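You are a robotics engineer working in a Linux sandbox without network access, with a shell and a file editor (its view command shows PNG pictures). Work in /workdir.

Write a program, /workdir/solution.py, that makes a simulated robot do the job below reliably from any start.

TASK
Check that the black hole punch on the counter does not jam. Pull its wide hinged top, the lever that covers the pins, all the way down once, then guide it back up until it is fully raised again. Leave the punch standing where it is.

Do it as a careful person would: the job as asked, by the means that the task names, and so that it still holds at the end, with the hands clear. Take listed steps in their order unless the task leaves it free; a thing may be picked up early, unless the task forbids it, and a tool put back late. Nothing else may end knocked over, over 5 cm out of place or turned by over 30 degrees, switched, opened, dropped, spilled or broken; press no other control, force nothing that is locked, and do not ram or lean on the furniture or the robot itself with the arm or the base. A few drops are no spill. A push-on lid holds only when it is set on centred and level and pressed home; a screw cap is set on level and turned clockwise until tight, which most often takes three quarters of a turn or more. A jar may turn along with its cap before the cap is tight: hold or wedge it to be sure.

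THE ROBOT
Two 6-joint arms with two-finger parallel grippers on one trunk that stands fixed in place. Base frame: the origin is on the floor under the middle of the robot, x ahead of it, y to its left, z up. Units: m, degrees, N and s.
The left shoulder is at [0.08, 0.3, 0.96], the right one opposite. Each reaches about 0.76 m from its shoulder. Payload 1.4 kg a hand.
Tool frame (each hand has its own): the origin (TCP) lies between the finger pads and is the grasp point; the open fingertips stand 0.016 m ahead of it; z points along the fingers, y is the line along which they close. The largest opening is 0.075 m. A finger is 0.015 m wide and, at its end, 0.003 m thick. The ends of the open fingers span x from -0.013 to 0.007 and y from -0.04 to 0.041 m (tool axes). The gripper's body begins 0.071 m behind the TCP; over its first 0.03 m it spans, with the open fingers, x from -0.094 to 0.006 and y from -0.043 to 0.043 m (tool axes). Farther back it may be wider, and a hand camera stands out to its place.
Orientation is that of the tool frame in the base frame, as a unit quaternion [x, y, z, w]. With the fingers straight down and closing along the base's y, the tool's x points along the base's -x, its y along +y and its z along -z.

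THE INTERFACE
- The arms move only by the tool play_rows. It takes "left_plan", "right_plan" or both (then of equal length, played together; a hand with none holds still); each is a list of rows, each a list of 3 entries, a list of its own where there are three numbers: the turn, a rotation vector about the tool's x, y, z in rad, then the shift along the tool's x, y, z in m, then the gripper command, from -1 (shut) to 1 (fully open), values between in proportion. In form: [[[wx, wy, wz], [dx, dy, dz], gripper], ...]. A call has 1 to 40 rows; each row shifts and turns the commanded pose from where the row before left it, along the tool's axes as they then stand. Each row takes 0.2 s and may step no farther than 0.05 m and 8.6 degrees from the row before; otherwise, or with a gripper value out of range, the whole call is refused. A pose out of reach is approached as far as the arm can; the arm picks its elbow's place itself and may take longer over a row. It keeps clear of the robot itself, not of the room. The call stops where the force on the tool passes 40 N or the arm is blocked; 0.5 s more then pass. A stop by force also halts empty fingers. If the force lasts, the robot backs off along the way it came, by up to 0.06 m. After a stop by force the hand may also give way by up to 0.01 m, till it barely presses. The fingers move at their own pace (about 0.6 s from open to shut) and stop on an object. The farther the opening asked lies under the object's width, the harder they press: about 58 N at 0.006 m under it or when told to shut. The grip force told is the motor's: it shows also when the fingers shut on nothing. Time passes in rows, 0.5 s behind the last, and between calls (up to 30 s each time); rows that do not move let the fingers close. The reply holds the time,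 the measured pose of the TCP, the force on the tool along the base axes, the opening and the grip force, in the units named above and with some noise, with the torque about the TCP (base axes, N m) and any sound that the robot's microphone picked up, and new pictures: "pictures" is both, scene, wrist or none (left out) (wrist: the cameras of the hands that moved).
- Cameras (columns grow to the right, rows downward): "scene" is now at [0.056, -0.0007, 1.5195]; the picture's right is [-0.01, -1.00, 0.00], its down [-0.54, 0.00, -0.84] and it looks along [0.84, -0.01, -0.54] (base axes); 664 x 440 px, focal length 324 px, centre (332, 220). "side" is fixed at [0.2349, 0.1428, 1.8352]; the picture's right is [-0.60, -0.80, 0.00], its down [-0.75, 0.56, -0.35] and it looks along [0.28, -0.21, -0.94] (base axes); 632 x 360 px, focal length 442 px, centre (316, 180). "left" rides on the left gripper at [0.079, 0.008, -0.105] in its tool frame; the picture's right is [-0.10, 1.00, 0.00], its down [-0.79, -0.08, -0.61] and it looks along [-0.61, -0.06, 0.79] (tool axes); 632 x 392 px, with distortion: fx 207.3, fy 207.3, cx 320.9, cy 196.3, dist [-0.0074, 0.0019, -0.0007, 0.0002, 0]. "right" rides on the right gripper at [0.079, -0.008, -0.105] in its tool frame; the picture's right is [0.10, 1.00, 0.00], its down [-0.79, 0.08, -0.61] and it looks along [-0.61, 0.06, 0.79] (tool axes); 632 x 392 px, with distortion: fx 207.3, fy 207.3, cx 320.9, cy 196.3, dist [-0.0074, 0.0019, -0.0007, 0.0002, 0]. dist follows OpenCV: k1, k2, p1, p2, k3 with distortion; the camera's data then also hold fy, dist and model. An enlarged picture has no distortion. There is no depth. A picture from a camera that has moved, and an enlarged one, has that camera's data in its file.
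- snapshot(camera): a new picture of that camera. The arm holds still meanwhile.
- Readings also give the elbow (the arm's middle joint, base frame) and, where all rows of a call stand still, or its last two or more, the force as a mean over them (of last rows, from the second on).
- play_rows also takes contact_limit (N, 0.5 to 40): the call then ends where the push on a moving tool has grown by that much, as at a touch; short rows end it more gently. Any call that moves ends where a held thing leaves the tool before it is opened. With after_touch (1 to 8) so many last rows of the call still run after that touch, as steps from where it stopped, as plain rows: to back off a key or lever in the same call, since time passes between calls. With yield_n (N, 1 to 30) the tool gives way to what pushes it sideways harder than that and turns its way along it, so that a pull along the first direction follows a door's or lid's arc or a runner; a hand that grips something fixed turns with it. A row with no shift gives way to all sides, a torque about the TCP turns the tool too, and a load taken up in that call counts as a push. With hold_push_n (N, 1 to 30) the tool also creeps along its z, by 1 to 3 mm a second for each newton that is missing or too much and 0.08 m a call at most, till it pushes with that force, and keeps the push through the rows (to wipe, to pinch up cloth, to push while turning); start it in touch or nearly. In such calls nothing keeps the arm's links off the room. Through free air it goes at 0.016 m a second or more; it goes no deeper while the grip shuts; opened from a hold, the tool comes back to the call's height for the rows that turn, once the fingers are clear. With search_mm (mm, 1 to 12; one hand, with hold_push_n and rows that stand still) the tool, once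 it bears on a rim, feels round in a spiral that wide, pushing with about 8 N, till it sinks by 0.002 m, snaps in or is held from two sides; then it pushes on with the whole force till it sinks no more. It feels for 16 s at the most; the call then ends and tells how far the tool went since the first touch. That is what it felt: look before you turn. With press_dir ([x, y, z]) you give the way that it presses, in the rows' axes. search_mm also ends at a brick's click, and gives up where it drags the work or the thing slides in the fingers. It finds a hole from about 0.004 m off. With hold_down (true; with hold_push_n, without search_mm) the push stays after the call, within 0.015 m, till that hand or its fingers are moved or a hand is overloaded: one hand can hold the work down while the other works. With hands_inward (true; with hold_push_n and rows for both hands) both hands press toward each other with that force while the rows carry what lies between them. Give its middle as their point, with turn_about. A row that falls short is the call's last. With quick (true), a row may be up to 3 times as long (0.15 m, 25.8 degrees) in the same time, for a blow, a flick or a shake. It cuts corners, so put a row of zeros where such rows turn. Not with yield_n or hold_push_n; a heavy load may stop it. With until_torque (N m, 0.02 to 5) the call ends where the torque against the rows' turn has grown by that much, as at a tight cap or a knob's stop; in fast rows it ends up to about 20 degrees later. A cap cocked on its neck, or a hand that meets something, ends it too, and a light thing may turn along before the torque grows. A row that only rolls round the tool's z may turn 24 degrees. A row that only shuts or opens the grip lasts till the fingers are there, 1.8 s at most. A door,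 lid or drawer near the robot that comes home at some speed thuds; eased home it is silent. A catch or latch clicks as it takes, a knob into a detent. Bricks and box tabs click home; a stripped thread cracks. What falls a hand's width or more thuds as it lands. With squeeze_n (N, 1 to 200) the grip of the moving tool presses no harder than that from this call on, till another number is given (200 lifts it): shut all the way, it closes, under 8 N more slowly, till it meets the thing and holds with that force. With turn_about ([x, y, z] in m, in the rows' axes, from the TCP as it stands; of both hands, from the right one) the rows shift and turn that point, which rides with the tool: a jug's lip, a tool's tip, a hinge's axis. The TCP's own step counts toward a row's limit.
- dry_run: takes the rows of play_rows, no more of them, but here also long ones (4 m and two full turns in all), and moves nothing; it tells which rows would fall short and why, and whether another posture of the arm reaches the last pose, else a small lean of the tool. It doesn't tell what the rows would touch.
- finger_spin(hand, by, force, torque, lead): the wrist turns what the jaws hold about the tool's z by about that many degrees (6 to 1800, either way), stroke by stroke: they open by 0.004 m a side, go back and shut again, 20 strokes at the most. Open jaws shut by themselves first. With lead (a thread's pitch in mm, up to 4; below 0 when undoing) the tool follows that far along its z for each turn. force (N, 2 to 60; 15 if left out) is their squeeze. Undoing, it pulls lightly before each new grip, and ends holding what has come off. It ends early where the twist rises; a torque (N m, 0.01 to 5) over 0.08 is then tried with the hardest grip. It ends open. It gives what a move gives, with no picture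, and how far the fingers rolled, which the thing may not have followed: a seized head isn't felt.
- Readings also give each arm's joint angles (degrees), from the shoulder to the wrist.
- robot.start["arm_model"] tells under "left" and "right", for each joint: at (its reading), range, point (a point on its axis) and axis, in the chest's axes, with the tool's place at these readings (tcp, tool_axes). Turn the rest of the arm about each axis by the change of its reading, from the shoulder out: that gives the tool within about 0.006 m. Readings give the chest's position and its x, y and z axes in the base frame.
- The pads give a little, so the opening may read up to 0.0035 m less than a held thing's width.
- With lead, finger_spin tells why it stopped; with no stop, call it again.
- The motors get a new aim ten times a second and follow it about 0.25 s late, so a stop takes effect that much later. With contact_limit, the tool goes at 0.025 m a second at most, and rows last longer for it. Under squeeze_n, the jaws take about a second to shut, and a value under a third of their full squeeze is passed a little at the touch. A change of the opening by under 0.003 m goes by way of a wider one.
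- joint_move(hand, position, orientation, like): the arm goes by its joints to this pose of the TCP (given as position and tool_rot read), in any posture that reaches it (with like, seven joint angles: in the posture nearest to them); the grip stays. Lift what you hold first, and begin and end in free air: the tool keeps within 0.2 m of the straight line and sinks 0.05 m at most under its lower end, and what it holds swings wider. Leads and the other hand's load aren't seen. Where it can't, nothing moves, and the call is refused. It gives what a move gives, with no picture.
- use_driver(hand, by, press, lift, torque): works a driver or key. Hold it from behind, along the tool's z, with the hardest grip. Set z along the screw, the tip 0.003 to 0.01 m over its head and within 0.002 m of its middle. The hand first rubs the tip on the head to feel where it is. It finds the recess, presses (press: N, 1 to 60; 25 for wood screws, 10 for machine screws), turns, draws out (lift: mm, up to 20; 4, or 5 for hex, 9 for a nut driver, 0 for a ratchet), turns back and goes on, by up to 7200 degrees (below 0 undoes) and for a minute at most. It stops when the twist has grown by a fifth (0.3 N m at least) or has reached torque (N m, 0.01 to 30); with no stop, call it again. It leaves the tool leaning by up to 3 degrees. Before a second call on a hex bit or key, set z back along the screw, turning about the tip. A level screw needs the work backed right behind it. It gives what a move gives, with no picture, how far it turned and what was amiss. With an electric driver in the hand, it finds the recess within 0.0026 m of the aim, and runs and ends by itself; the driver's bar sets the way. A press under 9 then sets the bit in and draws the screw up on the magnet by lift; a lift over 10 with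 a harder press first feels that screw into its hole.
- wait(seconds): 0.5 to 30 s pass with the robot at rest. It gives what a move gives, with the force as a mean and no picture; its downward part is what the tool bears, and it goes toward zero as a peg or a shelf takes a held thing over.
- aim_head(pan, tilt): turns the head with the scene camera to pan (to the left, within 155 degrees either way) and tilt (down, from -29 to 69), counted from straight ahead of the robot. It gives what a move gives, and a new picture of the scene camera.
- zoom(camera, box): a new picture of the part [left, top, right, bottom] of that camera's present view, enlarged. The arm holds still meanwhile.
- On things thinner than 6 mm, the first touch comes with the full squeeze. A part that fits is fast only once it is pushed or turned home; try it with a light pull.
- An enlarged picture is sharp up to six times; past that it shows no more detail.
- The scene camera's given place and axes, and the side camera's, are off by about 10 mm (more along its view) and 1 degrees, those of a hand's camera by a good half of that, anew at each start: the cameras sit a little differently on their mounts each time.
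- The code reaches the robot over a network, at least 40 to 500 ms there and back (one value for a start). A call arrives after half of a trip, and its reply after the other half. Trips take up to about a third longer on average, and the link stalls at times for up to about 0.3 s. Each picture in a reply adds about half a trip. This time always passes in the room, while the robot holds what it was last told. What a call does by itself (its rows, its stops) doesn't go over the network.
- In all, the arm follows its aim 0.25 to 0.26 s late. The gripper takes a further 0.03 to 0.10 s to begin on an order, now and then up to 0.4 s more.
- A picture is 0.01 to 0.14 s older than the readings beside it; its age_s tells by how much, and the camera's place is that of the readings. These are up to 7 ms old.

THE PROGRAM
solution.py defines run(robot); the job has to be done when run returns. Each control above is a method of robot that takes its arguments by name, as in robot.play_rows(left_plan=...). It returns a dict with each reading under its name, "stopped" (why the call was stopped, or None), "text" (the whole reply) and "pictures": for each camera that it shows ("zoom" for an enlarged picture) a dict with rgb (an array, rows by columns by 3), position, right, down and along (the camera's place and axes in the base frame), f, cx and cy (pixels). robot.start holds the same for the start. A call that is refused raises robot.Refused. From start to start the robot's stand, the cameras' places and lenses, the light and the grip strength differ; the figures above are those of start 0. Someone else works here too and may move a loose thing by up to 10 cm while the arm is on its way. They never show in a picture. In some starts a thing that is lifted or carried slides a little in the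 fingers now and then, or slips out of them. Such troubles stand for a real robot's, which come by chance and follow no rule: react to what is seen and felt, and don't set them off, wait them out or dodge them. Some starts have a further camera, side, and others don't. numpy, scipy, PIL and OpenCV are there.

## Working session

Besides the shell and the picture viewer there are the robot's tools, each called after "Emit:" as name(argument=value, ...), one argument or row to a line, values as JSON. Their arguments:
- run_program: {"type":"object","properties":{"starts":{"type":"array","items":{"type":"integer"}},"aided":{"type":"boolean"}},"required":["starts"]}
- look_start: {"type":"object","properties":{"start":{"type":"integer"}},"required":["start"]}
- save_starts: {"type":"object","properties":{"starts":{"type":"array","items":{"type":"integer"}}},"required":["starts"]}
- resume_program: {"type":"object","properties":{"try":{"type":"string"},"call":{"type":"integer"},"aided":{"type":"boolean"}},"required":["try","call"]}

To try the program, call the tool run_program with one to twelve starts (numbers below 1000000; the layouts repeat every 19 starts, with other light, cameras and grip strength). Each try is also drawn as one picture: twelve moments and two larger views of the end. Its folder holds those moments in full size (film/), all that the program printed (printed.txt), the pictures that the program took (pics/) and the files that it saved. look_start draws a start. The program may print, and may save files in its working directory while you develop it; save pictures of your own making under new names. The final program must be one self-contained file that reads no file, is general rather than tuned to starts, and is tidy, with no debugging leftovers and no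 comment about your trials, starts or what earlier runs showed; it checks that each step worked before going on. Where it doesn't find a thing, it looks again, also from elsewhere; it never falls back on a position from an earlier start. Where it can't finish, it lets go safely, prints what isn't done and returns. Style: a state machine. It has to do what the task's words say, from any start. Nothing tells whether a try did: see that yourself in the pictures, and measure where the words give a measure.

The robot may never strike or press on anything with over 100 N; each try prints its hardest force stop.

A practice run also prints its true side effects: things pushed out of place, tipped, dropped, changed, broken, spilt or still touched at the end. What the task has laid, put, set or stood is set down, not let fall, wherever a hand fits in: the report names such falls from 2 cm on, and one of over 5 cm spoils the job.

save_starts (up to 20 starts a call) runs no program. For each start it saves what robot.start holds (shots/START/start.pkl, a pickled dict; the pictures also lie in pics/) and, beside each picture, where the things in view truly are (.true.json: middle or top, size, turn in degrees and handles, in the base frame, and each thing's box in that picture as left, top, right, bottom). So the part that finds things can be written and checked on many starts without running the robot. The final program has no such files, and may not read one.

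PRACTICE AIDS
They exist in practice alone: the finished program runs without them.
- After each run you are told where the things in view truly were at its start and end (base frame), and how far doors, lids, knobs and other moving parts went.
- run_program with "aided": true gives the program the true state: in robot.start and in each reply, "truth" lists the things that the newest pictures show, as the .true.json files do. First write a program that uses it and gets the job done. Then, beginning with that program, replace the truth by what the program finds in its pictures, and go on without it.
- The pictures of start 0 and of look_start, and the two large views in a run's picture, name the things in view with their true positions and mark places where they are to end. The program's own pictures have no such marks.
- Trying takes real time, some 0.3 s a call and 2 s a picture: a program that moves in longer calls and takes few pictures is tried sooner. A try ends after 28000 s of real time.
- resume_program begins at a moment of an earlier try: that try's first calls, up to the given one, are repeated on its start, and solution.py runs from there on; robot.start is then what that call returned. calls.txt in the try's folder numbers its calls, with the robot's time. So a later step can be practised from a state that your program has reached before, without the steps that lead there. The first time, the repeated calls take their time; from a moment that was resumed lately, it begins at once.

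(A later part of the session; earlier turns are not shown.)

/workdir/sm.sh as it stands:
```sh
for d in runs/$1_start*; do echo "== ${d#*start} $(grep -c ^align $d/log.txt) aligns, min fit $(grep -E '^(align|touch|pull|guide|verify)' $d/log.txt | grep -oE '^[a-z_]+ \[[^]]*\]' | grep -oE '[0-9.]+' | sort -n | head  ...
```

Emit:
run_program(
  starts=[1,2,4,10,13,1020,1027],
  aided=true,
)

```text
start 1: the program ran to its end; ended at 56 s after 18 calls; force stops 0; side effects: none; picture: runs/035_start1/film.png
truly, at the start (base frame, m): hole punch lever middle [0.72, 0.02, 0.968], turned to -0.0 degrees (shut 0.0, open 16.0); kitchen scale tare button middle [0.672, -0.275, 0.929], slid to -0.0 (shut 0.0, open 0.002); marker pen middle [0.698, 0.38, 0.919], turned -20.0 degrees; button middle [0.698, -0.5, 0.912], turned 0.0 degrees; kitchen scale middle [0.758, -0.22, 0.919], turned -90.0 degrees; hole punch middle [0.72, 0.03, 0.929], turned 0.0 degrees; wire handle middle [0.82, 0.228, 0.935], turned to 0.0 degrees (shut 0.0, open 155.0); clip jaw middle [0.834, 0.246, 0.935], turned to -0.0 degrees (shut 0.0, open 38.0)
truly, at the end (base frame, m): hole punch lever middle [0.724, 0.025, 0.968], turned to -0.0 degrees (shut 0.0, open 16.0); kitchen scale tare button middle [0.672, -0.275, 0.929], slid to -0.0 (shut 0.0, open 0.002); marker pen middle [0.698, 0.38, 0.919], turned -20.0 degrees; button middle [0.698, -0.5, 0.912], turned 0.0 degrees; kitchen scale middle [0.758, -0.22, 0.919], turned -90.0 degrees; hole punch middle [0.725, 0.035, 0.929], turned -3.0 degrees; wire handle middle [0.82, 0.228, 0.935], turned to 0.0 degrees (shut 0.0, open 155.0); clip jaw middle [0.834, 0.246, 0.935], turned to -0.0 degrees (shut 0.0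, open 38.0)
truly, parts that move: hole punch lever turns from 0 (shut) to 16 (open) degrees: -0 at the start, -0 to 16 on the way, -0 at the end; kitchen scale tare button slides from 0 (shut) to 2 (open) mm: -0 at the start, -0 to -0 on the way, -0 at the end; wire handle turns from 0 (shut) to 155 (open) degrees: 0 at the start, 0 to 0 on the way, 0 at the end; clip jaw turns from 0 (shut) to 38 (open) degrees: -0 at the start, -0 to -0 on the way, -0 at the end; wire handle turns from 0 (shut) to 155 (open) degrees: 0 at the start, 0 to 0 on the way, 0 at the end; wire handle turns from 0 (shut) to 155 (open) degrees: 0 at the start, 0 to 0 on the way, 0 at the end
The lever went all the way down and is fully raised again: the punch does not jam.

start 2: the program ran to its end; ended at 47 s after 16 calls; force stops 0; side effects: none; picture: runs/035_start2/film.png
truly, at the start (base frame, m): hole punch lever middle [0.67, -0.03, 0.968], turned to -0.0 degrees (shut 0.0, open 16.0); kitchen scale tare button middle [0.622, -0.325, 0.929], slid to -0.0 (shut 0.0, open 0.002); marker pen middle [0.648, 0.33, 0.919], turned -20.0 degrees; kitchen scale middle [0.708, -0.27, 0.919], turned -90.0 degrees; button middle [0.648, -0.55, 0.912], turned 0.0 degrees; wire handle middle [0.77, 0.178, 0.935], turned to 0.0 degrees (shut 0.0, open 155.0); backing card middle [0.678, 0.58, 0.91], turned -85.0 degrees; hole punch middle [0.67, -0.02, 0.929], turned 0.0 degrees; clip jaw middle [0.784, 0.196, 0.935], turned to -0.0 degrees (shut 0.0, open 38.0); binder clip middle [0.791, 0.194, 0.935], turned 80.0 degrees; wire handle middle [0.805, 0.172, 0.935], turned to 0.0 degrees (shut 0.0, open 155.0); top right counter drawer middle [0.774, -0.493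, 0.778], slid to 0.0 (shut 0.0, open 0.475)
truly, at the end (base frame, m): hole punch lever middle [0.674, -0.027, 0.968], turned to -0.0 degrees (shut 0.0, open 16.0); kitchen scale tare button middle [0.622, -0.325, 0.929], slid to -0.0 (shut 0.0, open 0.002); marker pen middle [0.648, 0.33, 0.919], turned -20.0 degrees; kitchen scale middle [0.708, -0.27, 0.919], turned -90.0 degrees; button middle [0.648, -0.55, 0.912], turned 0.0 degrees; wire handle middle [0.77, 0.178, 0.935], turned to 0.0 degrees (shut 0.0, open 155.0); backing card middle [0.678, 0.58, 0.91], turned -85.0 degrees; clip jaw middle [0.784, 0.196, 0.935], turned to -0.0 degrees (shut 0.0, open 38.0); hole punch middle [0.674, -0.017, 0.929], turned -1.0 degrees; binder clip middle [0.791, 0.194, 0.935], turned 80.0 degrees; wire handle middle [0.805, 0.172, 0.935], turned to 0.0 degrees (shut 0.0, open 155.0)
truly, parts that move: hole punch lever turns from 0 (shut) to 16 (open) degrees: -0 at the start, -0 to 16 on the way, -0 at the end; kitchen scale tare button slides from 0 (shut) to 2 (open) mm: -0 at the start, -0 to -0 on the way, -0 at the end; wire handle turns from 0 (shut) to 155 (open) degrees: 0 at the start, 0 to 0 on the way, 0 at the end; clip jaw turns from 0 (shut) to 38 (open) degrees: -0 at the start, -0 to -0 on the way, -0 at the end; wire handle turns from 0 (shut) to 155 (open) degrees: 0 at the start, 0 to 0 on the way, 0 at the end; top right counter drawer slides from 0 (shut) to 475 (open) mm: 0 at the start, 0 to 0 on the way, 0 at the end
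The lever went all the way down and is fully raised again: the punch does not jam.

start 4: the program ran to its end; ended at 53 s after 18 calls; force stops 0; side effects: none; picture: runs/035_start4/film.png
truly, at the start (base frame, m): hole punch lever middle [0.72, 0.02, 0.968], turned to -0.0 degrees (shut 0.0, open 16.0); kitchen scale tare button middle [0.672, -0.275, 0.929], slid to -0.0 (shut 0.0, open 0.002); marker pen middle [0.698, 0.38, 0.919], turned -20.0 degrees; button middle [0.698, -0.5, 0.912], turned 0.0 degrees; kitchen scale middle [0.758, -0.22, 0.919], turned -90.0 degrees; hole punch middle [0.72, 0.03, 0.929], turned 0.0 degrees; wire handle middle [0.82, 0.228, 0.935], turned to 0.0 degrees (shut 0.0, open 155.0); clip jaw middle [0.834, 0.246, 0.935], turned to -0.0 degrees (shut 0.0, open 38.0)
truly, at the end (base frame, m): hole punch lever middle [0.726, 0.023, 0.968], turned to -0.0 degrees (shut 0.0, open 16.0); kitchen scale tare button middle [0.672, -0.275, 0.929], slid to -0.0 (shut 0.0, open 0.002); marker pen middle [0.698, 0.38, 0.919], turned -20.0 degrees; button middle [0.698, -0.5, 0.912], turned 0.0 degrees; kitchen scale middle [0.758, -0.22, 0.919], turned -90.0 degrees; hole punch middle [0.726, 0.034, 0.929], turned -4.0 degrees; wire handle middle [0.82, 0.228, 0.935], turned to 0.0 degrees (shut 0.0, open 155.0); clip jaw middle [0.834, 0.246, 0.935], turned to -0.0 degrees (shut 0.0, open 38.0)
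truly, parts that move: hole punch lever turns from 0 (shut) to 16 (open) degrees: -0 at the start, -0 to 16 on the way, -0 at the end; kitchen scale tare button slides from 0 (shut) to 2 (open) mm: -0 at the start, -0 to -0 on the way, -0 at the end; wire handle turns from 0 (shut) to 155 (open) degrees: 0 at the start, 0 to 0 on the way, 0 at the end; clip jaw turns from 0 (shut) to 38 (open) degrees: -0 at the start, -0 to -0 on the way, -0 at the end; wire handle turns from 0 (shut) to 155 (open) degrees: 0 at the start, 0 to 0 on the way, 0 at the end; wire handle turns from 0 (shut) to 155 (open) degrees: 0 at the start, 0 to 0 on the way, 0 at the end
The lever went all the way down and is fully raised again: the punch does not jam.

start 10: the program ran to its end; ended at 47 s after 16 calls; force stops 0; side effects: none; picture: runs/035_start10/film.png
truly, at the start (base frame, m): hole punch lever middle [0.72, 0.02, 0.968], turned to -0.0 degrees (shut 0.0, open 16.0); kitchen scale tare button middle [0.672, -0.275, 0.929], slid to -0.0 (shut 0.0, open 0.002); marker pen middle [0.698, 0.38, 0.919], turned -20.0 degrees; button middle [0.698, -0.5, 0.912], turned 0.0 degrees; kitchen scale middle [0.758, -0.22, 0.919], turned -90.0 degrees; hole punch middle [0.72, 0.03, 0.929], turned 0.0 degrees; wire handle middle [0.82, 0.228, 0.935], turned to 0.0 degrees (shut 0.0, open 155.0); clip jaw middle [0.834, 0.246, 0.935], turned to -0.0 degrees (shut 0.0, open 38.0)
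truly, at the end (base frame, m): hole punch lever middle [0.727, 0.024, 0.968], turned to -0.0 degrees (shut 0.0, open 16.0); kitchen scale tare button middle [0.672, -0.275, 0.929], slid to -0.0 (shut 0.0, open 0.002); marker pen middle [0.698, 0.38, 0.919], turned -20.0 degrees; button middle [0.698, -0.5, 0.912], turned 0.0 degrees; kitchen scale middle [0.758, -0.22, 0.919], turned -90.0 degrees; hole punch middle [0.728, 0.034, 0.929], turned -3.0 degrees; wire handle middle [0.82, 0.228, 0.935], turned to 0.0 degrees (shut 0.0, open 155.0); clip jaw middle [0.834, 0.246, 0.935], turned to -0.0 degrees (shut 0.0, open 38.0)
truly, parts that move: hole punch lever turns from 0 (shut) to 16 (open) degrees: -0 at the start, -0 to 15.6 on the way, -0 at the end; kitchen scale tare button slides from 0 (shut) to 2 (open) mm: -0 at the start, -0 to -0 on the way, -0 at the end; wire handle turns from 0 (shut) to 155 (open) degrees: 0 at the start, 0 to 0 on the way, 0 at the end; clip jaw turns from 0 (shut) to 38 (open) degrees: -0 at the start, -0 to -0 on the way, -0 at the end; wire handle turns from 0 (shut) to 155 (open) degrees: 0 at the start, 0 to 0 on the way, 0 at the end; wire handle turns from 0 (shut) to 155 (open) degrees: 0 at the start, 0 to 0 on the way, 0 at the end
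The lever went all the way down and is fully raised again: the punch does not jam.

start 13: the program ran to its end; ended at 53 s after 16 calls; force stops 0; side effects: none; picture: runs/035_start13/film.png
truly, at the start (base frame, m): hole punch lever middle [0.72, 0.02, 0.968], turned to -0.0 degrees (shut 0.0, open 16.0); marker pen middle [0.698, 0.38, 0.919], turned -20.0 degrees; button middle [0.698, -0.5, 0.912], turned 0.0 degrees; kitchen scale middle [0.758, -0.22, 0.919], turned -90.0 degrees; hole punch middle [0.72, 0.03, 0.929], turned 0.0 degrees; wire handle middle [0.82, 0.228, 0.935], turned to 0.0 degrees (shut 0.0, open 155.0); clip jaw middle [0.834, 0.246, 0.935], turned to -0.0 degrees (shut 0.0, open 38.0)
truly, at the end (base frame, m): hole punch lever middle [0.728, 0.025, 0.968], turned to -0.0 degrees (shut 0.0, open 16.0); kitchen scale tare button middle [0.672, -0.275, 0.929], slid to -0.0 (shut 0.0, open 0.002); marker pen middle [0.698, 0.38, 0.919], turned -20.0 degrees; button middle [0.698, -0.5, 0.912], turned 0.0 degrees; kitchen scale middle [0.758, -0.22, 0.919], turned -90.0 degrees; hole punch middle [0.729, 0.036, 0.929], turned -5.0 degrees; wire handle middle [0.82, 0.228, 0.935], turned to 0.0 degrees (shut 0.0, open 155.0); clip jaw middle [0.834, 0.246, 0.935], turned to -0.0 degrees (shut 0.0, open 38.0)
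truly, parts that move: hole punch lever turns from 0 (shut) to 16 (open) degrees: -0 at the start, -0 to 15.3 on the way, -0 at the end; wire handle turns from 0 (shut) to 155 (open) degrees: 0 at the start, 0 to 0 on the way, 0 at the end; clip jaw turns from 0 (shut) to 38 (open) degrees: -0 at the start, -0 to -0 on the way, -0 at the end; wire handle turns from 0 (shut) to 155 (open) degrees: 0 at the start, 0 to 0 on the way, 0 at the end; wire handle turns from 0 (shut) to 155 (open) degrees: 0 at the start, 0 to 0 on the way, 0 at the end; kitchen scale tare button slides from 0 (shut) to 2 (open) mm: -0 at the start, -0 to -0 on the way, -0 at the end
The lever went all the way down and is fully raised again: the punch does not jam.

start 1020: the program ran to its end; ended at 49 s after 15 calls; force stops 0; side effects: none; picture: runs/035_start1020/film.png
truly, at the start (base frame, m): hole punch lever middle [0.72, 0.02, 0.968], turned to -0.0 degrees (shut 0.0, open 16.0); kitchen scale tare button middle [0.672, -0.275, 0.929], slid to -0.0 (shut 0.0, open 0.002); marker pen middle [0.698, 0.38, 0.919], turned -20.0 degrees; button middle [0.698, -0.5, 0.912], turned 0.0 degrees; kitchen scale middle [0.758, -0.22, 0.919], turned -90.0 degrees; hole punch middle [0.72, 0.03, 0.929], turned 0.0 degrees; wire handle middle [0.82, 0.228, 0.935], turned to 0.0 degrees (shut 0.0, open 155.0); clip jaw middle [0.834, 0.246, 0.935], turned to -0.0 degrees (shut 0.0, open 38.0)
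truly, at the end (base frame, m): hole punch lever middle [0.728, 0.026, 0.968], turned to -0.0 degrees (shut 0.0, open 16.0); kitchen scale tare button middle [0.672, -0.275, 0.929], slid to -0.0 (shut 0.0, open 0.002); marker pen middle [0.698, 0.38, 0.919], turned -20.0 degrees; button middle [0.698, -0.5, 0.912], turned 0.0 degrees; kitchen scale middle [0.758, -0.22, 0.919], turned -90.0 degrees; hole punch middle [0.729, 0.036, 0.929], turned -4.0 degrees; wire handle middle [0.82, 0.228, 0.935], turned to 0.0 degrees (shut 0.0, open 155.0); clip jaw middle [0.834, 0.246, 0.935], turned to -0.0 degrees (shut 0.0, open 38.0)
truly, parts that move: hole punch lever turns from 0 (shut) to 16 (open) degrees: -0 at the start, -0 to 14.5 on the way, -0 at the end; kitchen scale tare button slides from 0 (shut) to 2 (open) mm: -0 at the start, -0 to -0 on the way, -0 at the end; wire handle turns from 0 (shut) to 155 (open) degrees: 0 at the start, 0 to 0 on the way, 0 at the end; clip jaw turns from 0 (shut) to 38 (open) degrees: -0 at the start, -0 to -0 on the way, -0 at the end; wire handle turns from 0 (shut) to 155 (open) degrees: 0 at the start, 0 to 0 on the way, 0 at the end; wire handle turns from 0 (shut) to 155 (open) degrees: 0 at the start, 0 to 0 on the way, 0 at the end
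The lever went all the way down and is fully raised again: the punch does not jam.

start 1027: the program ran to its end; ended at 53 s after 18 calls; force stops 0; side effects: none; picture: runs/035_start1027/film.png
truly, at the start (base frame, m): hole punch lever middle [0.72, 0.02, 0.968], turned to -0.0 degrees (shut 0.0, open 16.0); kitchen scale tare button middle [0.672, -0.275, 0.929], slid to -0.0 (shut 0.0, open 0.002); marker pen middle [0.698, 0.38, 0.919], turned -20.0 degrees; button middle [0.698, -0.5, 0.912], turned 0.0 degrees; kitchen scale middle [0.758, -0.22, 0.919], turned -90.0 degrees; hole punch middle [0.72, 0.03, 0.929], turned 0.0 degrees; wire handle middle [0.82, 0.228, 0.935], turned to 0.0 degrees (shut 0.0, open 155.0); clip jaw middle [0.834, 0.246, 0.935], turned to -0.0 degrees (shut 0.0, open 38.0)
truly, at the end (base frame, m): hole punch lever middle [0.721, 0.021, 0.968], turned to -0.0 degrees (shut 0.0, open 16.0); kitchen scale tare button middle [0.672, -0.275, 0.929], slid to -0.0 (shut 0.0, open 0.002); marker pen middle [0.698, 0.38, 0.919], turned -20.0 degrees; button middle [0.698, -0.5, 0.912], turned 0.0 degrees; kitchen scale middle [0.758, -0.22, 0.919], turned -90.0 degrees; hole punch middle [0.721, 0.031, 0.929], turned 0.0 degrees; wire handle middle [0.82, 0.228, 0.935], turned to 0.0 degrees (shut 0.0, open 155.0); clip jaw middle [0.834, 0.246, 0.935], turned to -0.0 degrees (shut 0.0, open 38.0)
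truly, parts that move: hole punch lever turns from 0 (shut) to 16 (open) degrees: -0 at the start, -0 to 16 on the way, -0 at the end; kitchen scale tare button slides from 0 (shut) to 2 (open) mm: -0 at the start, -0 to -0 on the way, -0 at the end; wire handle turns from 0 (shut) to 155 (open) degrees: 0 at the start, 0 to 0 on the way, 0 at the end; clip jaw turns from 0 (shut) to 38 (open) degrees: -0 at the start, -0 to -0 on the way, -0 at the end; wire handle turns from 0 (shut) to 155 (open) degrees: 0 at the start, 0 to 0 on the way, 0 at the end; wire handle turns from 0 (shut) to 155 (open) degrees: 0 at the start, 0 to 0 on the way, 0 at the end
The lever went all the way down and is fully raised again: the punch does not jam.
```

```bash
cd /workdir && bash sm.sh 035
```

```text
== 1 3 aligns, min fit 0.89, zoom 1.0
x -35.0 touch [-3.6 3.9 5.4] seen -0.3 -0.0  tilt [0.2 -4.7 0.7] dz 19  touch [-1.6 -1.9 5.2] seen 0.3 -0.0  tilt [-0.2 -4.8 -0.1] dz 20  grip w 0.022 pull seen 17.0 16.0 F11.5 Fm 11.7 ex 55 pos 102 w 0.0238 THUD slip [1.5 -4. ]  guide_up seen 4.8 4.6 F4.5 Fm 7.6 ex 14 pos 44 w 0.0216 slip [0.1 -3.9]  guide_up seen -0.0 -0.0  w 0.0252 slip [1.6 -7.1] 
== 10 3 aligns, min fit 0.93, zoom 0.99
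x -39.0 touch [-2. 2.1 5.2] seen -0.4 -0.0  tilt [-0.6 3.5 -0.8] dz -17  grip w 0.0179 pull seen 15.8 15.6 F10.0 Fm 11.2 ex 42 pos 87 w 0.0202 THUD slip [0.2 2. ]  guide_up seen 2.9 3.3 F4.5 Fm 10.1 ex 6 pos 47 w 0.0173 slip [-2.7 3.6]  guide_up seen -0.3 -0.0  w 0.0205 slip [-5.2 0.7] 
== 1020 2 aligns, min fit 0.76, zoom 0.99
x -39.0 touch [1.4 -1.1 4.6] seen -0.1 0.0  tilt [1.1 2.2 -3. ] dz -17  grip w 0.0194 pull seen 13.3 14.5 F10.0 Fm 12.5 ex 37 pos 87 w 0.0212 THUD slip [1.8 -3.6]  guide_up seen 4.4 4.4 F4.5 Fm 4.2 ex 26 pos 43 w 0.0182 slip [1.5 -3.9]  guide_up seen -0.2 -0.0  w 0.0232 slip [-0.1 -7.9] 
== 1027 3 aligns, min fit 0.94, zoom 0.99
x -35.1 touch [-3.4 2.1 4.2] seen -0.1 -0.0  tilt [0.7 -3.6 1. ] dz 21  touch [-1.5 1.2 4.8] seen -0.1 -0.0  tilt [0.6 -3.6 1. ] dz 20  grip w 0.0204 pull seen 17.5 16.0 F11.5 Fm 14.7 ex 42 pos 101 w 0.0204 THUD slip [-2.3 2.6]  guide_up seen 5.1 3.8 F4.5 Fm 10.0 ex 4 pos 44 w 0.0174 slip [-4.5 5. ]  guide_up seen 0.2 -0.0  w 0.0215 slip [-4.7 5. ] 
== 13 3 aligns, min fit 0.93, zoom 1.0
x -39.0 touch [1.1 -0.3 4.6] seen -0.1 -0.0  tilt [0.3 2.5 -2.7] dz -17  grip w 0.019 pull seen 15.4 15.3 F10.1 Fm 12.3 ex 39 pos 89 w 0.0206 THUD slip [1.4 -1.6]  guide_up seen 2.8 3.3 F4.5 Fm 7.9 ex 14 pos 45 w 0.0168 slip [-1.6 -3.3]  guide_up seen -0.2 -0.0  w 0.0206 slip [-2. -11.] 
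== 2 3 aligns, min fit 0.92, zoom 0.99
x -39.0 touch [0.4 -0.6 3.5] seen -0.0 0.2  tilt [-0.9 3.7 -0.2] dz -17  grip w 0.0177 pull seen 15.8 16.0 F11.5 Fm 13.2 ex 22 pos 75 w 0.0201 THUD slip [-0.6 -3. ]  guide_up seen 4.2 4.2 F4.5 Fm 5.2 ex 12 pos 33 w 0.0183 slip [-0.9 -3.6]  guide_up seen -0.1 -0.0  w 0.0229 slip [0.8 -6.1] 
== 4 3 aligns, min fit 0.92, zoom 0.97
x -37.3 touch [-3.2 4.7 3.4] seen -0.1 -0.0  tilt [-1.7 -0.5 0.9] dz 3  touch [0.8 0.4 4. ] seen 0.2 0.4  tilt [-1.4 -0.3 1.3] dz 3  grip w 0.0202 pull seen 15.6 16.0 F10.9 Fm 14.3 ex 36 pos 93 w 0.0207 THUD slip [-1.2 0.7]  guide_up seen 3.3 3.8 F4.5 Fm 6.5 ex 18 pos 44 w 0.0188 slip [-3.2 1.2]  guide_up seen -0.0 -0.0  w 0.0227 slip [-1.8 -5.1] 
```

```bash
cd /workdir && cat mk.sh && wc -l src/*.py && cat src/a_vision.py
```

```text
cd /workdir; cat src/a_vision.py src/b_arm.py src/c_main.py "$@" > solution.py
  255 src/a_vision.py
  136 src/b_arm.py
  354 src/c_main.py
  745 total
"""Checks a hole punch: grips its lever, pulls it all the way down once and guides it back up."""

from collections import Counter
from contextlib import suppress

import cv2
import numpy as np
from scipy.ndimage import map_coordinates
from scipy.optimize import least_squares
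from scipy.spatial.transform import Rotation

# ---------------------------------------------------------------- shapes
# A shape is a list of convex pieces, each an array of corners. Punch frame: origin under the
# middle of the base, x along the hinge, y from the lever's free edge to the hinge, z up.
# A state places a shape: [x, y, z, yaw, lean about y, lean about x, lever angle or opening].

HINGE = np.array([0.0, 0.029, 0.034])
LEVER_HALF_WIDTH = 0.054
LEVER_THICKNESS = 0.0085  # with its crown
FREE_EDGE_Y = -0.0437
HINGE_EDGE_Y = 0.0307
FULL_STROKE = np.radians(16.0)


def rounded_box(half_x, y0, y1, z0, z1, corner, bevel):
    rings = ((bevel, z0), (0, z0 + bevel), (0, z1 - bevel), (0.3 * bevel, z1 - 0.3 * bevel), (bevel, z1))
    return np.array([[sx * (half_x - corner + (corner - inset) * np.cos(a)), y + sy * (corner - inset) * np.sin(a), z]
                     for inset, z in rings
                     for sx in (-1, 1)
                     for sy, y in ((-1, y0 + corner), (1, y1 - corner))
                     for a in np.radians([0, 30, 60, 90])])


def lever_top(x, y):
    """The point of the raised lever's upper face over (x, y)."""
    s = (y - HINGE_EDGE_Y) / (FREE_EDGE_Y - HINGE_EDGE_Y)
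    arch = 4 * s * (1 - s) * (0.0087 - 0.0052 * s)
    crown = 0.0029 * (1 - (x / LEVER_HALF_WIDTH) ** 2)
    return np.stack([x, y, 0.0386 + 0.0328 * s + arch + crown], -1)


def lever_rib(s):
    """The lever's cross-section at the share s of the way from the hinge to the free edge."""
    across = np.linspace(-1, 1, 7)
    edge = FREE_EDGE_Y - 0.0034 * (1 - across ** 2)
    top = lever_top(across * LEVER_HALF_WIDTH, HINGE_EDGE_Y + s * (edge - HINGE_EDGE_Y))
    return np.vstack([top, top - (0.0045 + 0.0014 * s) * np.array([0, 0.276, 0.961])])


def between(ribs):
    return [np.vstack(pair) for pair in zip(ribs, ribs[1:])]


def swing(points, angle):
    """Where points of the lever are when it is pressed down by that angle."""
    return Rotation.from_rotvec([angle, 0, 0]).apply(points - HINGE) + HINGE


PUNCH_BODY = [rounded_box(0.058, -0.0525, 0.0525, 0.0, 0.0147, 0.0096, 0.0015),
              rounded_box(0.0517, 0.0, 0.044, 0.012, 0.0373, 0.0035, 0.0035)]
PUNCH_LEVER = between([lever_rib(s) for s in np.linspace(0, 1, 7)])

# Cross-sections of a finger in the tool frame: z, its two ends in x, inner face, outer face.
FINGER_RIBS = ((0.016, 0.0053, -0.0067, -0.0006, 0.0022),
               (-0.0073, 0.0054, -0.0254, -0.0003, 0.0059),
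               (-0.056, 0.0057, -0.076, 0.0041, 0.0253))
FINGER_END = np.array([0.0, 0.0, 0.016])
FINGER_WAIST = np.array([0.006, 0.0, -0.034])
FINGER_ROOT = np.array([0.006, 0.0, -0.05])


def punch_shape(angle):
    return PUNCH_BODY + [swing(piece, angle) for piece in PUNCH_LEVER]


def finger_shape(opening):
    return [piece for side in (-1, 1) for piece in between(
        [np.array([[x, side * (opening / 2 + y), z] for x in (x0, x1) for y in (inner, outer)])
         for z, x0, x1, inner, outer in FINGER_RIBS])]


def attitude(state):
    return Rotation.from_euler("zyx", state[3:6]).as_matrix()


def placed(shape, state):
    turn = attitude(state)
    return [piece @ turn.T + state[:3] for piece in shape(state[6])]


# ---------------------------------------------------------------- seeing

class View:
    """A picture with its camera, in which dark shapes are found by their outline."""

    def __init__(self, picture):
        self.origin = np.array(picture["position"], float)
        self.axes = np.array([picture[name] for name in ("right", "down", "along")], float)
        self.f = float(picture["f"])
        self.centre = np.array([picture["cx"], picture["cy"]], float)
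        light = np.asarray(picture["rgb"]).max(2).astype(np.float32)
        if picture.get("dist") is not None:
            ideal = np.array([[self.f, 0, self.centre[0]], [0, self.f, self.centre[1]], [0, 0, 1]])
            lens = ideal.copy()
            lens[1, 1] = picture.get("fy", self.f)
            maps = cv2.initUndistortRectifyMap(lens, np.array(picture["dist"], float), None, ideal,
                                               light.shape[::-1], cv2.CV_32FC1)
            light = cv2.remap(light, *maps, cv2.INTER_LINEAR, borderMode=cv2.BORDER_REPLICATE)
        self.light = cv2.GaussianBlur(light, (0, 0), 0.8)
        self.size = np.array(light.shape[::-1])
        self.dark = np.clip((0.7 - self.light / np.percentile(self.light, 60)) / 0.25, 0, 1).astype(np.float32)
        self.hidden = np.zeros(light.shape, np.uint8)

    def depth(self, points):
        return (points - self.origin) @ self.axes[2]

    def pixels(self, points):
        local = (points - self.origin) @ self.axes.T
        return self.centre + self.f * local[..., :2] / np.maximum(local[..., 2:], 0.01)

    def point(self, pixel, depth):
        return self.origin + depth * np.append((pixel - self.centre) / self.f, 1) @ self.axes

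    def shows(self, pixels, margin):
        return ((pixels >= margin) & (pixels < self.size - margin)).all(-1)

    def silhouette(self, pieces):
        mask = np.zeros(self.light.shape, np.uint8)
        for piece in pieces:
            cv2.fillConvexPoly(mask, cv2.convexHull(np.round(16 * self.pixels(piece)).astype(np.int32)), 1, shift=4)
        return mask

    def outline(self, pieces):
        """Samples of the visible outline: the two corners each lies between, its share of the
        way from one to the other, its pixel and the outward normal there."""
        samples, first = [], 0
        for piece in pieces:
            corners = self.pixels(piece)
            a = cv2.convexHull(corners.astype(np.float32), returnPoints=False).ravel()
            b = np.roll(a, -1)
            sides = corners[b] - corners[a]
            lengths = np.linalg.norm(sides, axis=1)
            ends = np.append(0, np.cumsum(lengths))
            along = np.arange(1.0, ends[-1], max(2.0, ends[-1] / 150))
            k = np.searchsorted(ends, along) - 1
            share = (along - ends[k]) / lengths[k]
            samples.append(np.c_[first + a[k], first + b[k], share, corners[a[k]] + share[:, None] * sides[k],
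                                 sides[k, 1] / lengths[k], -sides[k, 0] / lengths[k]])
            first += len(piece)
        samples = np.vstack(samples)
        samples = samples[self.shows(samples[:, 3:5], 5)]
        u, v = np.round(samples[:, 3:5] + 2 * samples[:, 5:]).astype(int).T
        samples = samples[(self.silhouette(pieces) | self.hidden)[v, u] == 0]
        return samples[:, :2].astype(int), samples[:, 2:3], samples[:, 3:5], samples[:, 5:]

    def edges(self, pixels, normals, reach):
        """How far along each normal the picture steps from dark to light, and whether it does."""
        steps = np.arange(-reach - 1.5, reach + 1.6, 0.5)
        line = pixels[:, None] + steps[:, None] * normals[:, None]
        light = map_coordinates(self.light, [line[..., 1], line[..., 0]], order=1, mode="nearest")
        rise = light[:, 6:] - light[:, :-6]
        best, each = rise.argmax(1), np.arange(len(pixels))
        peak = np.clip(rise - 0.6 * rise[each, best, None], 0, None)
        peak *= np.abs(np.arange(rise.shape[1]) - best[:, None]) <= 4
        return peak @ steps[3:-3] / (peak.sum(1) + 1e-9), rise[each, best] > 0.25 * light[each, best] + 4

    def match(self, shape, guess, span, depths):
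        """Shifts a shape by up to span pixels, at these multiples of its distance, to where the
        picture is dark inside it and light around it. Gives a score up to 1, and the state."""
        best = (0.0, guess)
        pieces = placed(shape, guess)
        middle = np.vstack(pieces).mean(0)
        dark = np.pad((self.dark - 0.5) * (1 - self.hidden), span)
        for factor in depths:
            mask = self.silhouette([piece + (factor - 1) * (middle - self.origin) for piece in pieces])
            mask &= 1 - self.hidden
            area = cv2.countNonZero(mask)
            rim = 2 * int(1 + np.sqrt(area) / 12) + 1
            grown = cv2.dilate(mask, np.ones((rim, rim), np.uint8)) & (1 - self.hidden)
            ring = grown - mask
            if area < 100 or not ring.any():
                continue
            x, y, w, h = cv2.boundingRect(grown)
            box = np.s_[y:y + h, x:x + w]
            template = (mask[box] / area - ring[box] / cv2.countNonZero(ring)).astype(np.float32)
            scores = cv2.matchTemplate(dark[y:y + h + 2 * span, x:x + w + 2 * span], template, cv2.TM_CCORR)
            _, score, _, shift = cv2.minMaxLoc(scores)
            if score > best[0]:
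                moved = self.point(self.pixels(middle) + shift - span, factor * self.depth(middle))
                best = (score, np.r_[guess[:3] + moved - middle, guess[3:]])
        return best

    def fit(self, shape, guess, spread, reach):
        """Pulls a shape's outline onto the edges within reach pixels; spread tells how far each
        part of the state may be off. Gives the share of the outline that fits, and the state."""
        state, spread = np.array(guess, float), np.array(spread)
        for reach in np.geomspace(reach, 2.5, 9):
            pieces = placed(shape, state)
            ends, share, pixels, normals = self.outline(pieces)
            if len(pixels) < 30:
                return 0.0, state
            gaps, found = self.edges(pixels, normals, reach)
            corners = self.pixels(np.vstack(pieces))
            slopes = []
            for nudge in np.diag(1e-3 * spread):
                moves = (self.pixels(np.vstack(placed(shape, state + nudge))) - corners) / 1e-3
                slopes.append((((1 - share) * moves[ends[:, 0]] + share * moves[ends[:, 1]]) * normals).sum(1))
            slopes, misses = np.array(slopes), gaps
            for scale in (reach, reach / 2, reach / 4, reach / 4):
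                weighted = slopes * found / (scale ** 2 + misses ** 2) / 4
                step = np.linalg.solve(weighted @ slopes.T + np.eye(7), weighted @ gaps + (guess - state) / spread)
                misses = gaps - step @ slopes
            state += step * spread
        size = np.ptp(corners, axis=0).max()
        return np.mean(found & (np.abs(misses) < 0.5 + size / 250)), state

    def dark_spots(self, smallest, largest):
        """The middles and radii of the dark patches with a radius in that range, in pixels."""
        solid = cv2.morphologyEx((self.dark > 0.5).astype(np.uint8), cv2.MORPH_CLOSE, np.ones((5, 5), np.uint8))
        radii = cv2.distanceTransform(solid, cv2.DIST_L2, 5)
        while True:
            _, radius, _, pixel = cv2.minMaxLoc(radii)
            if radius < smallest:
                return
            if radius <= largest:
                yield np.array(pixel, float), radius
            cv2.circle(radii, pixel, int(2 * radius), 0, -1)


def punch_candidates(view):
    """The dark things in a wide view that could be the punch, the likeliest first."""
    found = []
    for pixel, radius in view.dark_spots(0.05 * view.f / 1.4, 0.06 * view.f / 0.35):
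        foot = view.point(pixel, 0.052 * view.f / radius) - [0, 0, 0.03]
        if not view.shows(pixel, radius) or np.hypot(*foot[:2]) > 1.3:
            continue
        turns = [view.match(punch_shape, np.r_[foot, yaw, 0, 0, 0], int(radius), (0.85, 0.95, 1.05, 1.17))
                 for yaw in np.radians(np.arange(-180, 180, 20))]
        turns = sorted((turn for turn in turns if turn[0] > 0.55), key=lambda turn: -turn[0])
        fits = [view.fit(punch_shape, state, [0.05, 0.05, 0.05, 0.3, 0.01, 0.01, 0.01], 4) for _, state in turns[:5]]
        found += sorted(fits, key=lambda fit: -fit[0])[:2]
    return sorted((fit for fit in found if fit[0] > 0.4), key=lambda fit: -fit[0])


def finger_offset(view, tcp, axes, opening):
    """How far the fingers appear from where the hand camera's stated place puts them, in the
    tool's axes; None if the picture doesn't show them well."""
    view.origin, view.axes = (view.origin - tcp) @ axes, view.axes @ axes
    state = np.r_[np.zeros(6), opening]
    for span in (32, 4):
        view.hidden[:] = 0
        view.hidden[int(view.pixels(state[:3] + FINGER_WAIST)[1]):] = 1
        _, state = view.match(finger_shape, state, span, 1 + np.linspace(-1, 1, 7) * span / 300)
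        share, state = view.fit(finger_shape, state, [0.01, 0.01, 0.01, 0.008, 0.008, 0.008, 1e-4], 5)
    return state[:3] + attitude(state) @ FINGER_END - FINGER_END if share > 0.7 else None
```

```bash
cd /workdir && cat src/b_arm.py
```

```text
# ---------------------------------------------------------------- moving

UP = np.array([0.0, 0.0, 1.0])
FULL_OPENING = 0.075
STIFFNESS = np.array([80.0, 80.0, 80.0, 10.0, 10.0, 10.0])  # N m per radian of lag, shoulder to wrist
READY = np.radians([0, -8, 102, 46, 90, 0])                 # hand drawn back, above counter height
STRAIGHTEST_ELBOW = np.radians(33)
FINGER_PITCH, LEAST_PITCH = np.radians([46, 15])
JOINT_MARGIN = np.radians(3)
FORWARD_SHARE, MOST_FORWARD = 0.72, 7.8                     # any more, and the punch slides away
LAG_ALLOWED = 0.044      # a move that ends farther from its command may count as blocked;
LAG_PER_NEWTON = 0.004   # under load it may lag more,
LAG_PER_RADIAN = 0.11    # and less where the hand truly points higher than it reads


class Stopped(Exception):
    """A move ended before its last row."""


class Arm:
    """One arm, moved in joint space. Rows are relative, so it keeps track of its own command.
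    It works with one finger over the other: upper is the side of the tool's y that is on top,
    heading the way the fingers point, and the tip is the end of the upper finger."""

    def __init__(self, robot, hand):
        self.robot, self.hand, self.reply = robot, hand, robot.start
        model = robot.start["arm_model"][hand]
        chest, chest_axes = np.array(robot.start["chest position"]), np.array(robot.start["chest axes"])
        self.real = [i for i, axis in enumerate(model["axis"]) if any(axis)]
        self.home = np.radians(model["at"])[self.real]
        self.lowest, self.highest = np.radians(model["range"])[self.real].T
        self.pivots = np.array(model["point"])[self.real] @ chest_axes + chest
        self.spindles = np.array(model["axis"])[self.real] @ chest_axes
        self.home_tcp = np.array(model["tcp"]) @ chest_axes + chest
        self.home_axes = Rotation.from_matrix((np.array(model["tool_axes"]) @ chest_axes).T).as_matrix()
        self.command = self.home.copy()
        self.opening, self.squeezing = FULL_OPENING, False
        self.upper, self.heading = 1, 0.0
        self.misread = 0.0  # how much higher the hand truly points than it reads

    @property
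    def joints(self):
        return np.radians(self.reply[self.hand + "_joint angles"])[self.real]

    @property
    def width(self):
        return self.reply[self.hand + "_width"]

    def pose(self, reply):
        return np.array(reply[self.hand + "_position"]), Rotation.from_quat(reply[self.hand + "_tool_rot"]).as_matrix()

    def chain(self, joints):
        """The TCP, the tool's axes (as columns), and a point and the direction of each joint's axis."""
        turn, shift, pivots, spindles = np.eye(3), np.zeros(3), [], []
        steps = Rotation.from_rotvec(self.spindles * (joints - self.home)[:, None]).as_matrix()
        for pivot, spindle, step in zip(self.pivots, self.spindles, steps):
            pivots.append(turn @ pivot + shift)
            spindles.append(turn @ spindle)
            shift = shift + turn @ (pivot - step @ pivot)
            turn = turn @ step
        return turn @ self.home_tcp + shift, turn @ self.home_axes, np.array(pivots), np.array(spindles)

    def tip_of(self, tcp, axes):
        return tcp + axes @ (FINGER_END + [0, self.upper * self.opening / 2, 0])

    def tip_at(self, joints):
        return self.tip_of(*self.chain(joints)[:2])

    def posture(self, tip, pitch=FINGER_PITCH, roll=0.0):
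        """The joints that bring the tip nearest to that point, with the fingers pitched down as far
        as the reach allows and rolled about their length as far as the wrist allows."""
        def misses(joints):
            tcp, axes = self.chain(joints)[:2]
            x, y, z = Rotation.from_rotvec(-self.heading * UP).apply(axes.T)
            return np.r_[20 * (self.tip_of(tcp, axes) - tip),
                         np.arctan2(z[1], z[0]),
                         min(pitch + np.arcsin(z[2]), 10 * (joints[2] - STRAIGHTEST_ELBOW)),
                         min(roll - np.arctan2(x[2], self.upper * y[2]),
                             self.highest[5] - JOINT_MARGIN - abs(joints[5]))]

        way = tip - self.pivots[0]
        mirror = np.sign(self.spindles[0, 2])
        guess = np.r_[mirror * np.arctan2(way[1], way[0]), np.radians([45, 50, 35, 90, 90 * mirror * self.upper])]
        return np.clip(least_squares(misses, guess, method="lm").x, self.lowest, self.highest)

    def pitch_at(self, tip):
        return -np.arcsin(self.chain(self.posture(tip))[1][2, 2])

    def reaches(self, tip):
        return np.linalg.norm(self.tip_at(self.posture(tip)) - tip) < 0.005 and self.pitch_at(tip) > LEAST_PITCH

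    def push(self, joints, force):
        """That downward force together with a push along the arm, which spares the soft wrist."""
        return min(FORWARD_SHARE * force, MOST_FORWARD) * np.cross(self.chain(joints)[3][1], UP) - force * UP

    def pressing(self, joints, force):
        """The command with which the soft joints, standing at these angles, give that force at the tip."""
        _, _, pivots, spindles = self.chain(joints)
        return joints + np.cross(spindles, self.tip_at(joints) - pivots) @ force / STIFFNESS

    def steady_force(self, joints):
        """The greatest downward force with which a move can end without the arm counting as blocked."""
        forces, strains = np.arange(0, 21, 2), []
        for push in (self.push(joints, force) for force in forces):
            lag = self.chain(self.pressing(joints, push))[0] - self.chain(joints)[0]
            strains.append(np.linalg.norm(lag) - LAG_PER_NEWTON * np.linalg.norm(push))
        return np.interp(LAG_ALLOWED - LAG_PER_RADIAN * self.misread, np.maximum.accumulate(strains), forces)

    def follow(self, postures, **options):
        grip = -1.0 if self.squeezing else 2 * self.opening / FULL_OPENING - 1
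        poses = [self.chain(joints)[:2] for joints in [self.command] + postures]
        rows = [[Rotation.from_matrix(axes.T @ next_axes).as_rotvec().tolist(), ((next_tcp - tcp) @ axes).tolist(), grip]
                for (tcp, axes), (next_tcp, next_axes) in zip(poses, poses[1:])]
        self.reply = self.robot.play_rows(**{self.hand + "_plan": rows}, **options)
        self.arrive(postures[-1])

    def glide(self, goal, rows=6, rest=2, **options):
        """Eases over to the goal in at least so many rows, and rests there."""
        rows = int(np.clip(np.degrees(np.linalg.norm(goal - self.command)) / 5, rows, 40 - rest))
        shares = np.append(0.5 - 0.5 * np.cos(np.linspace(0, np.pi, rows + 1)[1:]), np.ones(rest))
        self.follow([self.command + share * (goal - self.command) for share in shares], **options)

    def pin(self):
        """Sets the robot's commanded pose to the one kept here. For free air only."""
        tcp, axes = self.chain(self.command)[:2]
        self.reply = self.robot.joint_move(hand=self.hand, position=tcp.tolist(),
                                           orientation=Rotation.from_matrix(axes).as_quat().tolist())
        self.arrive(self.command)

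    def arrive(self, goal):
        if self.reply["stopped"]:
            self.command = self.joints
            raise Stopped(self.reply["stopped"])
        self.command = goal
```

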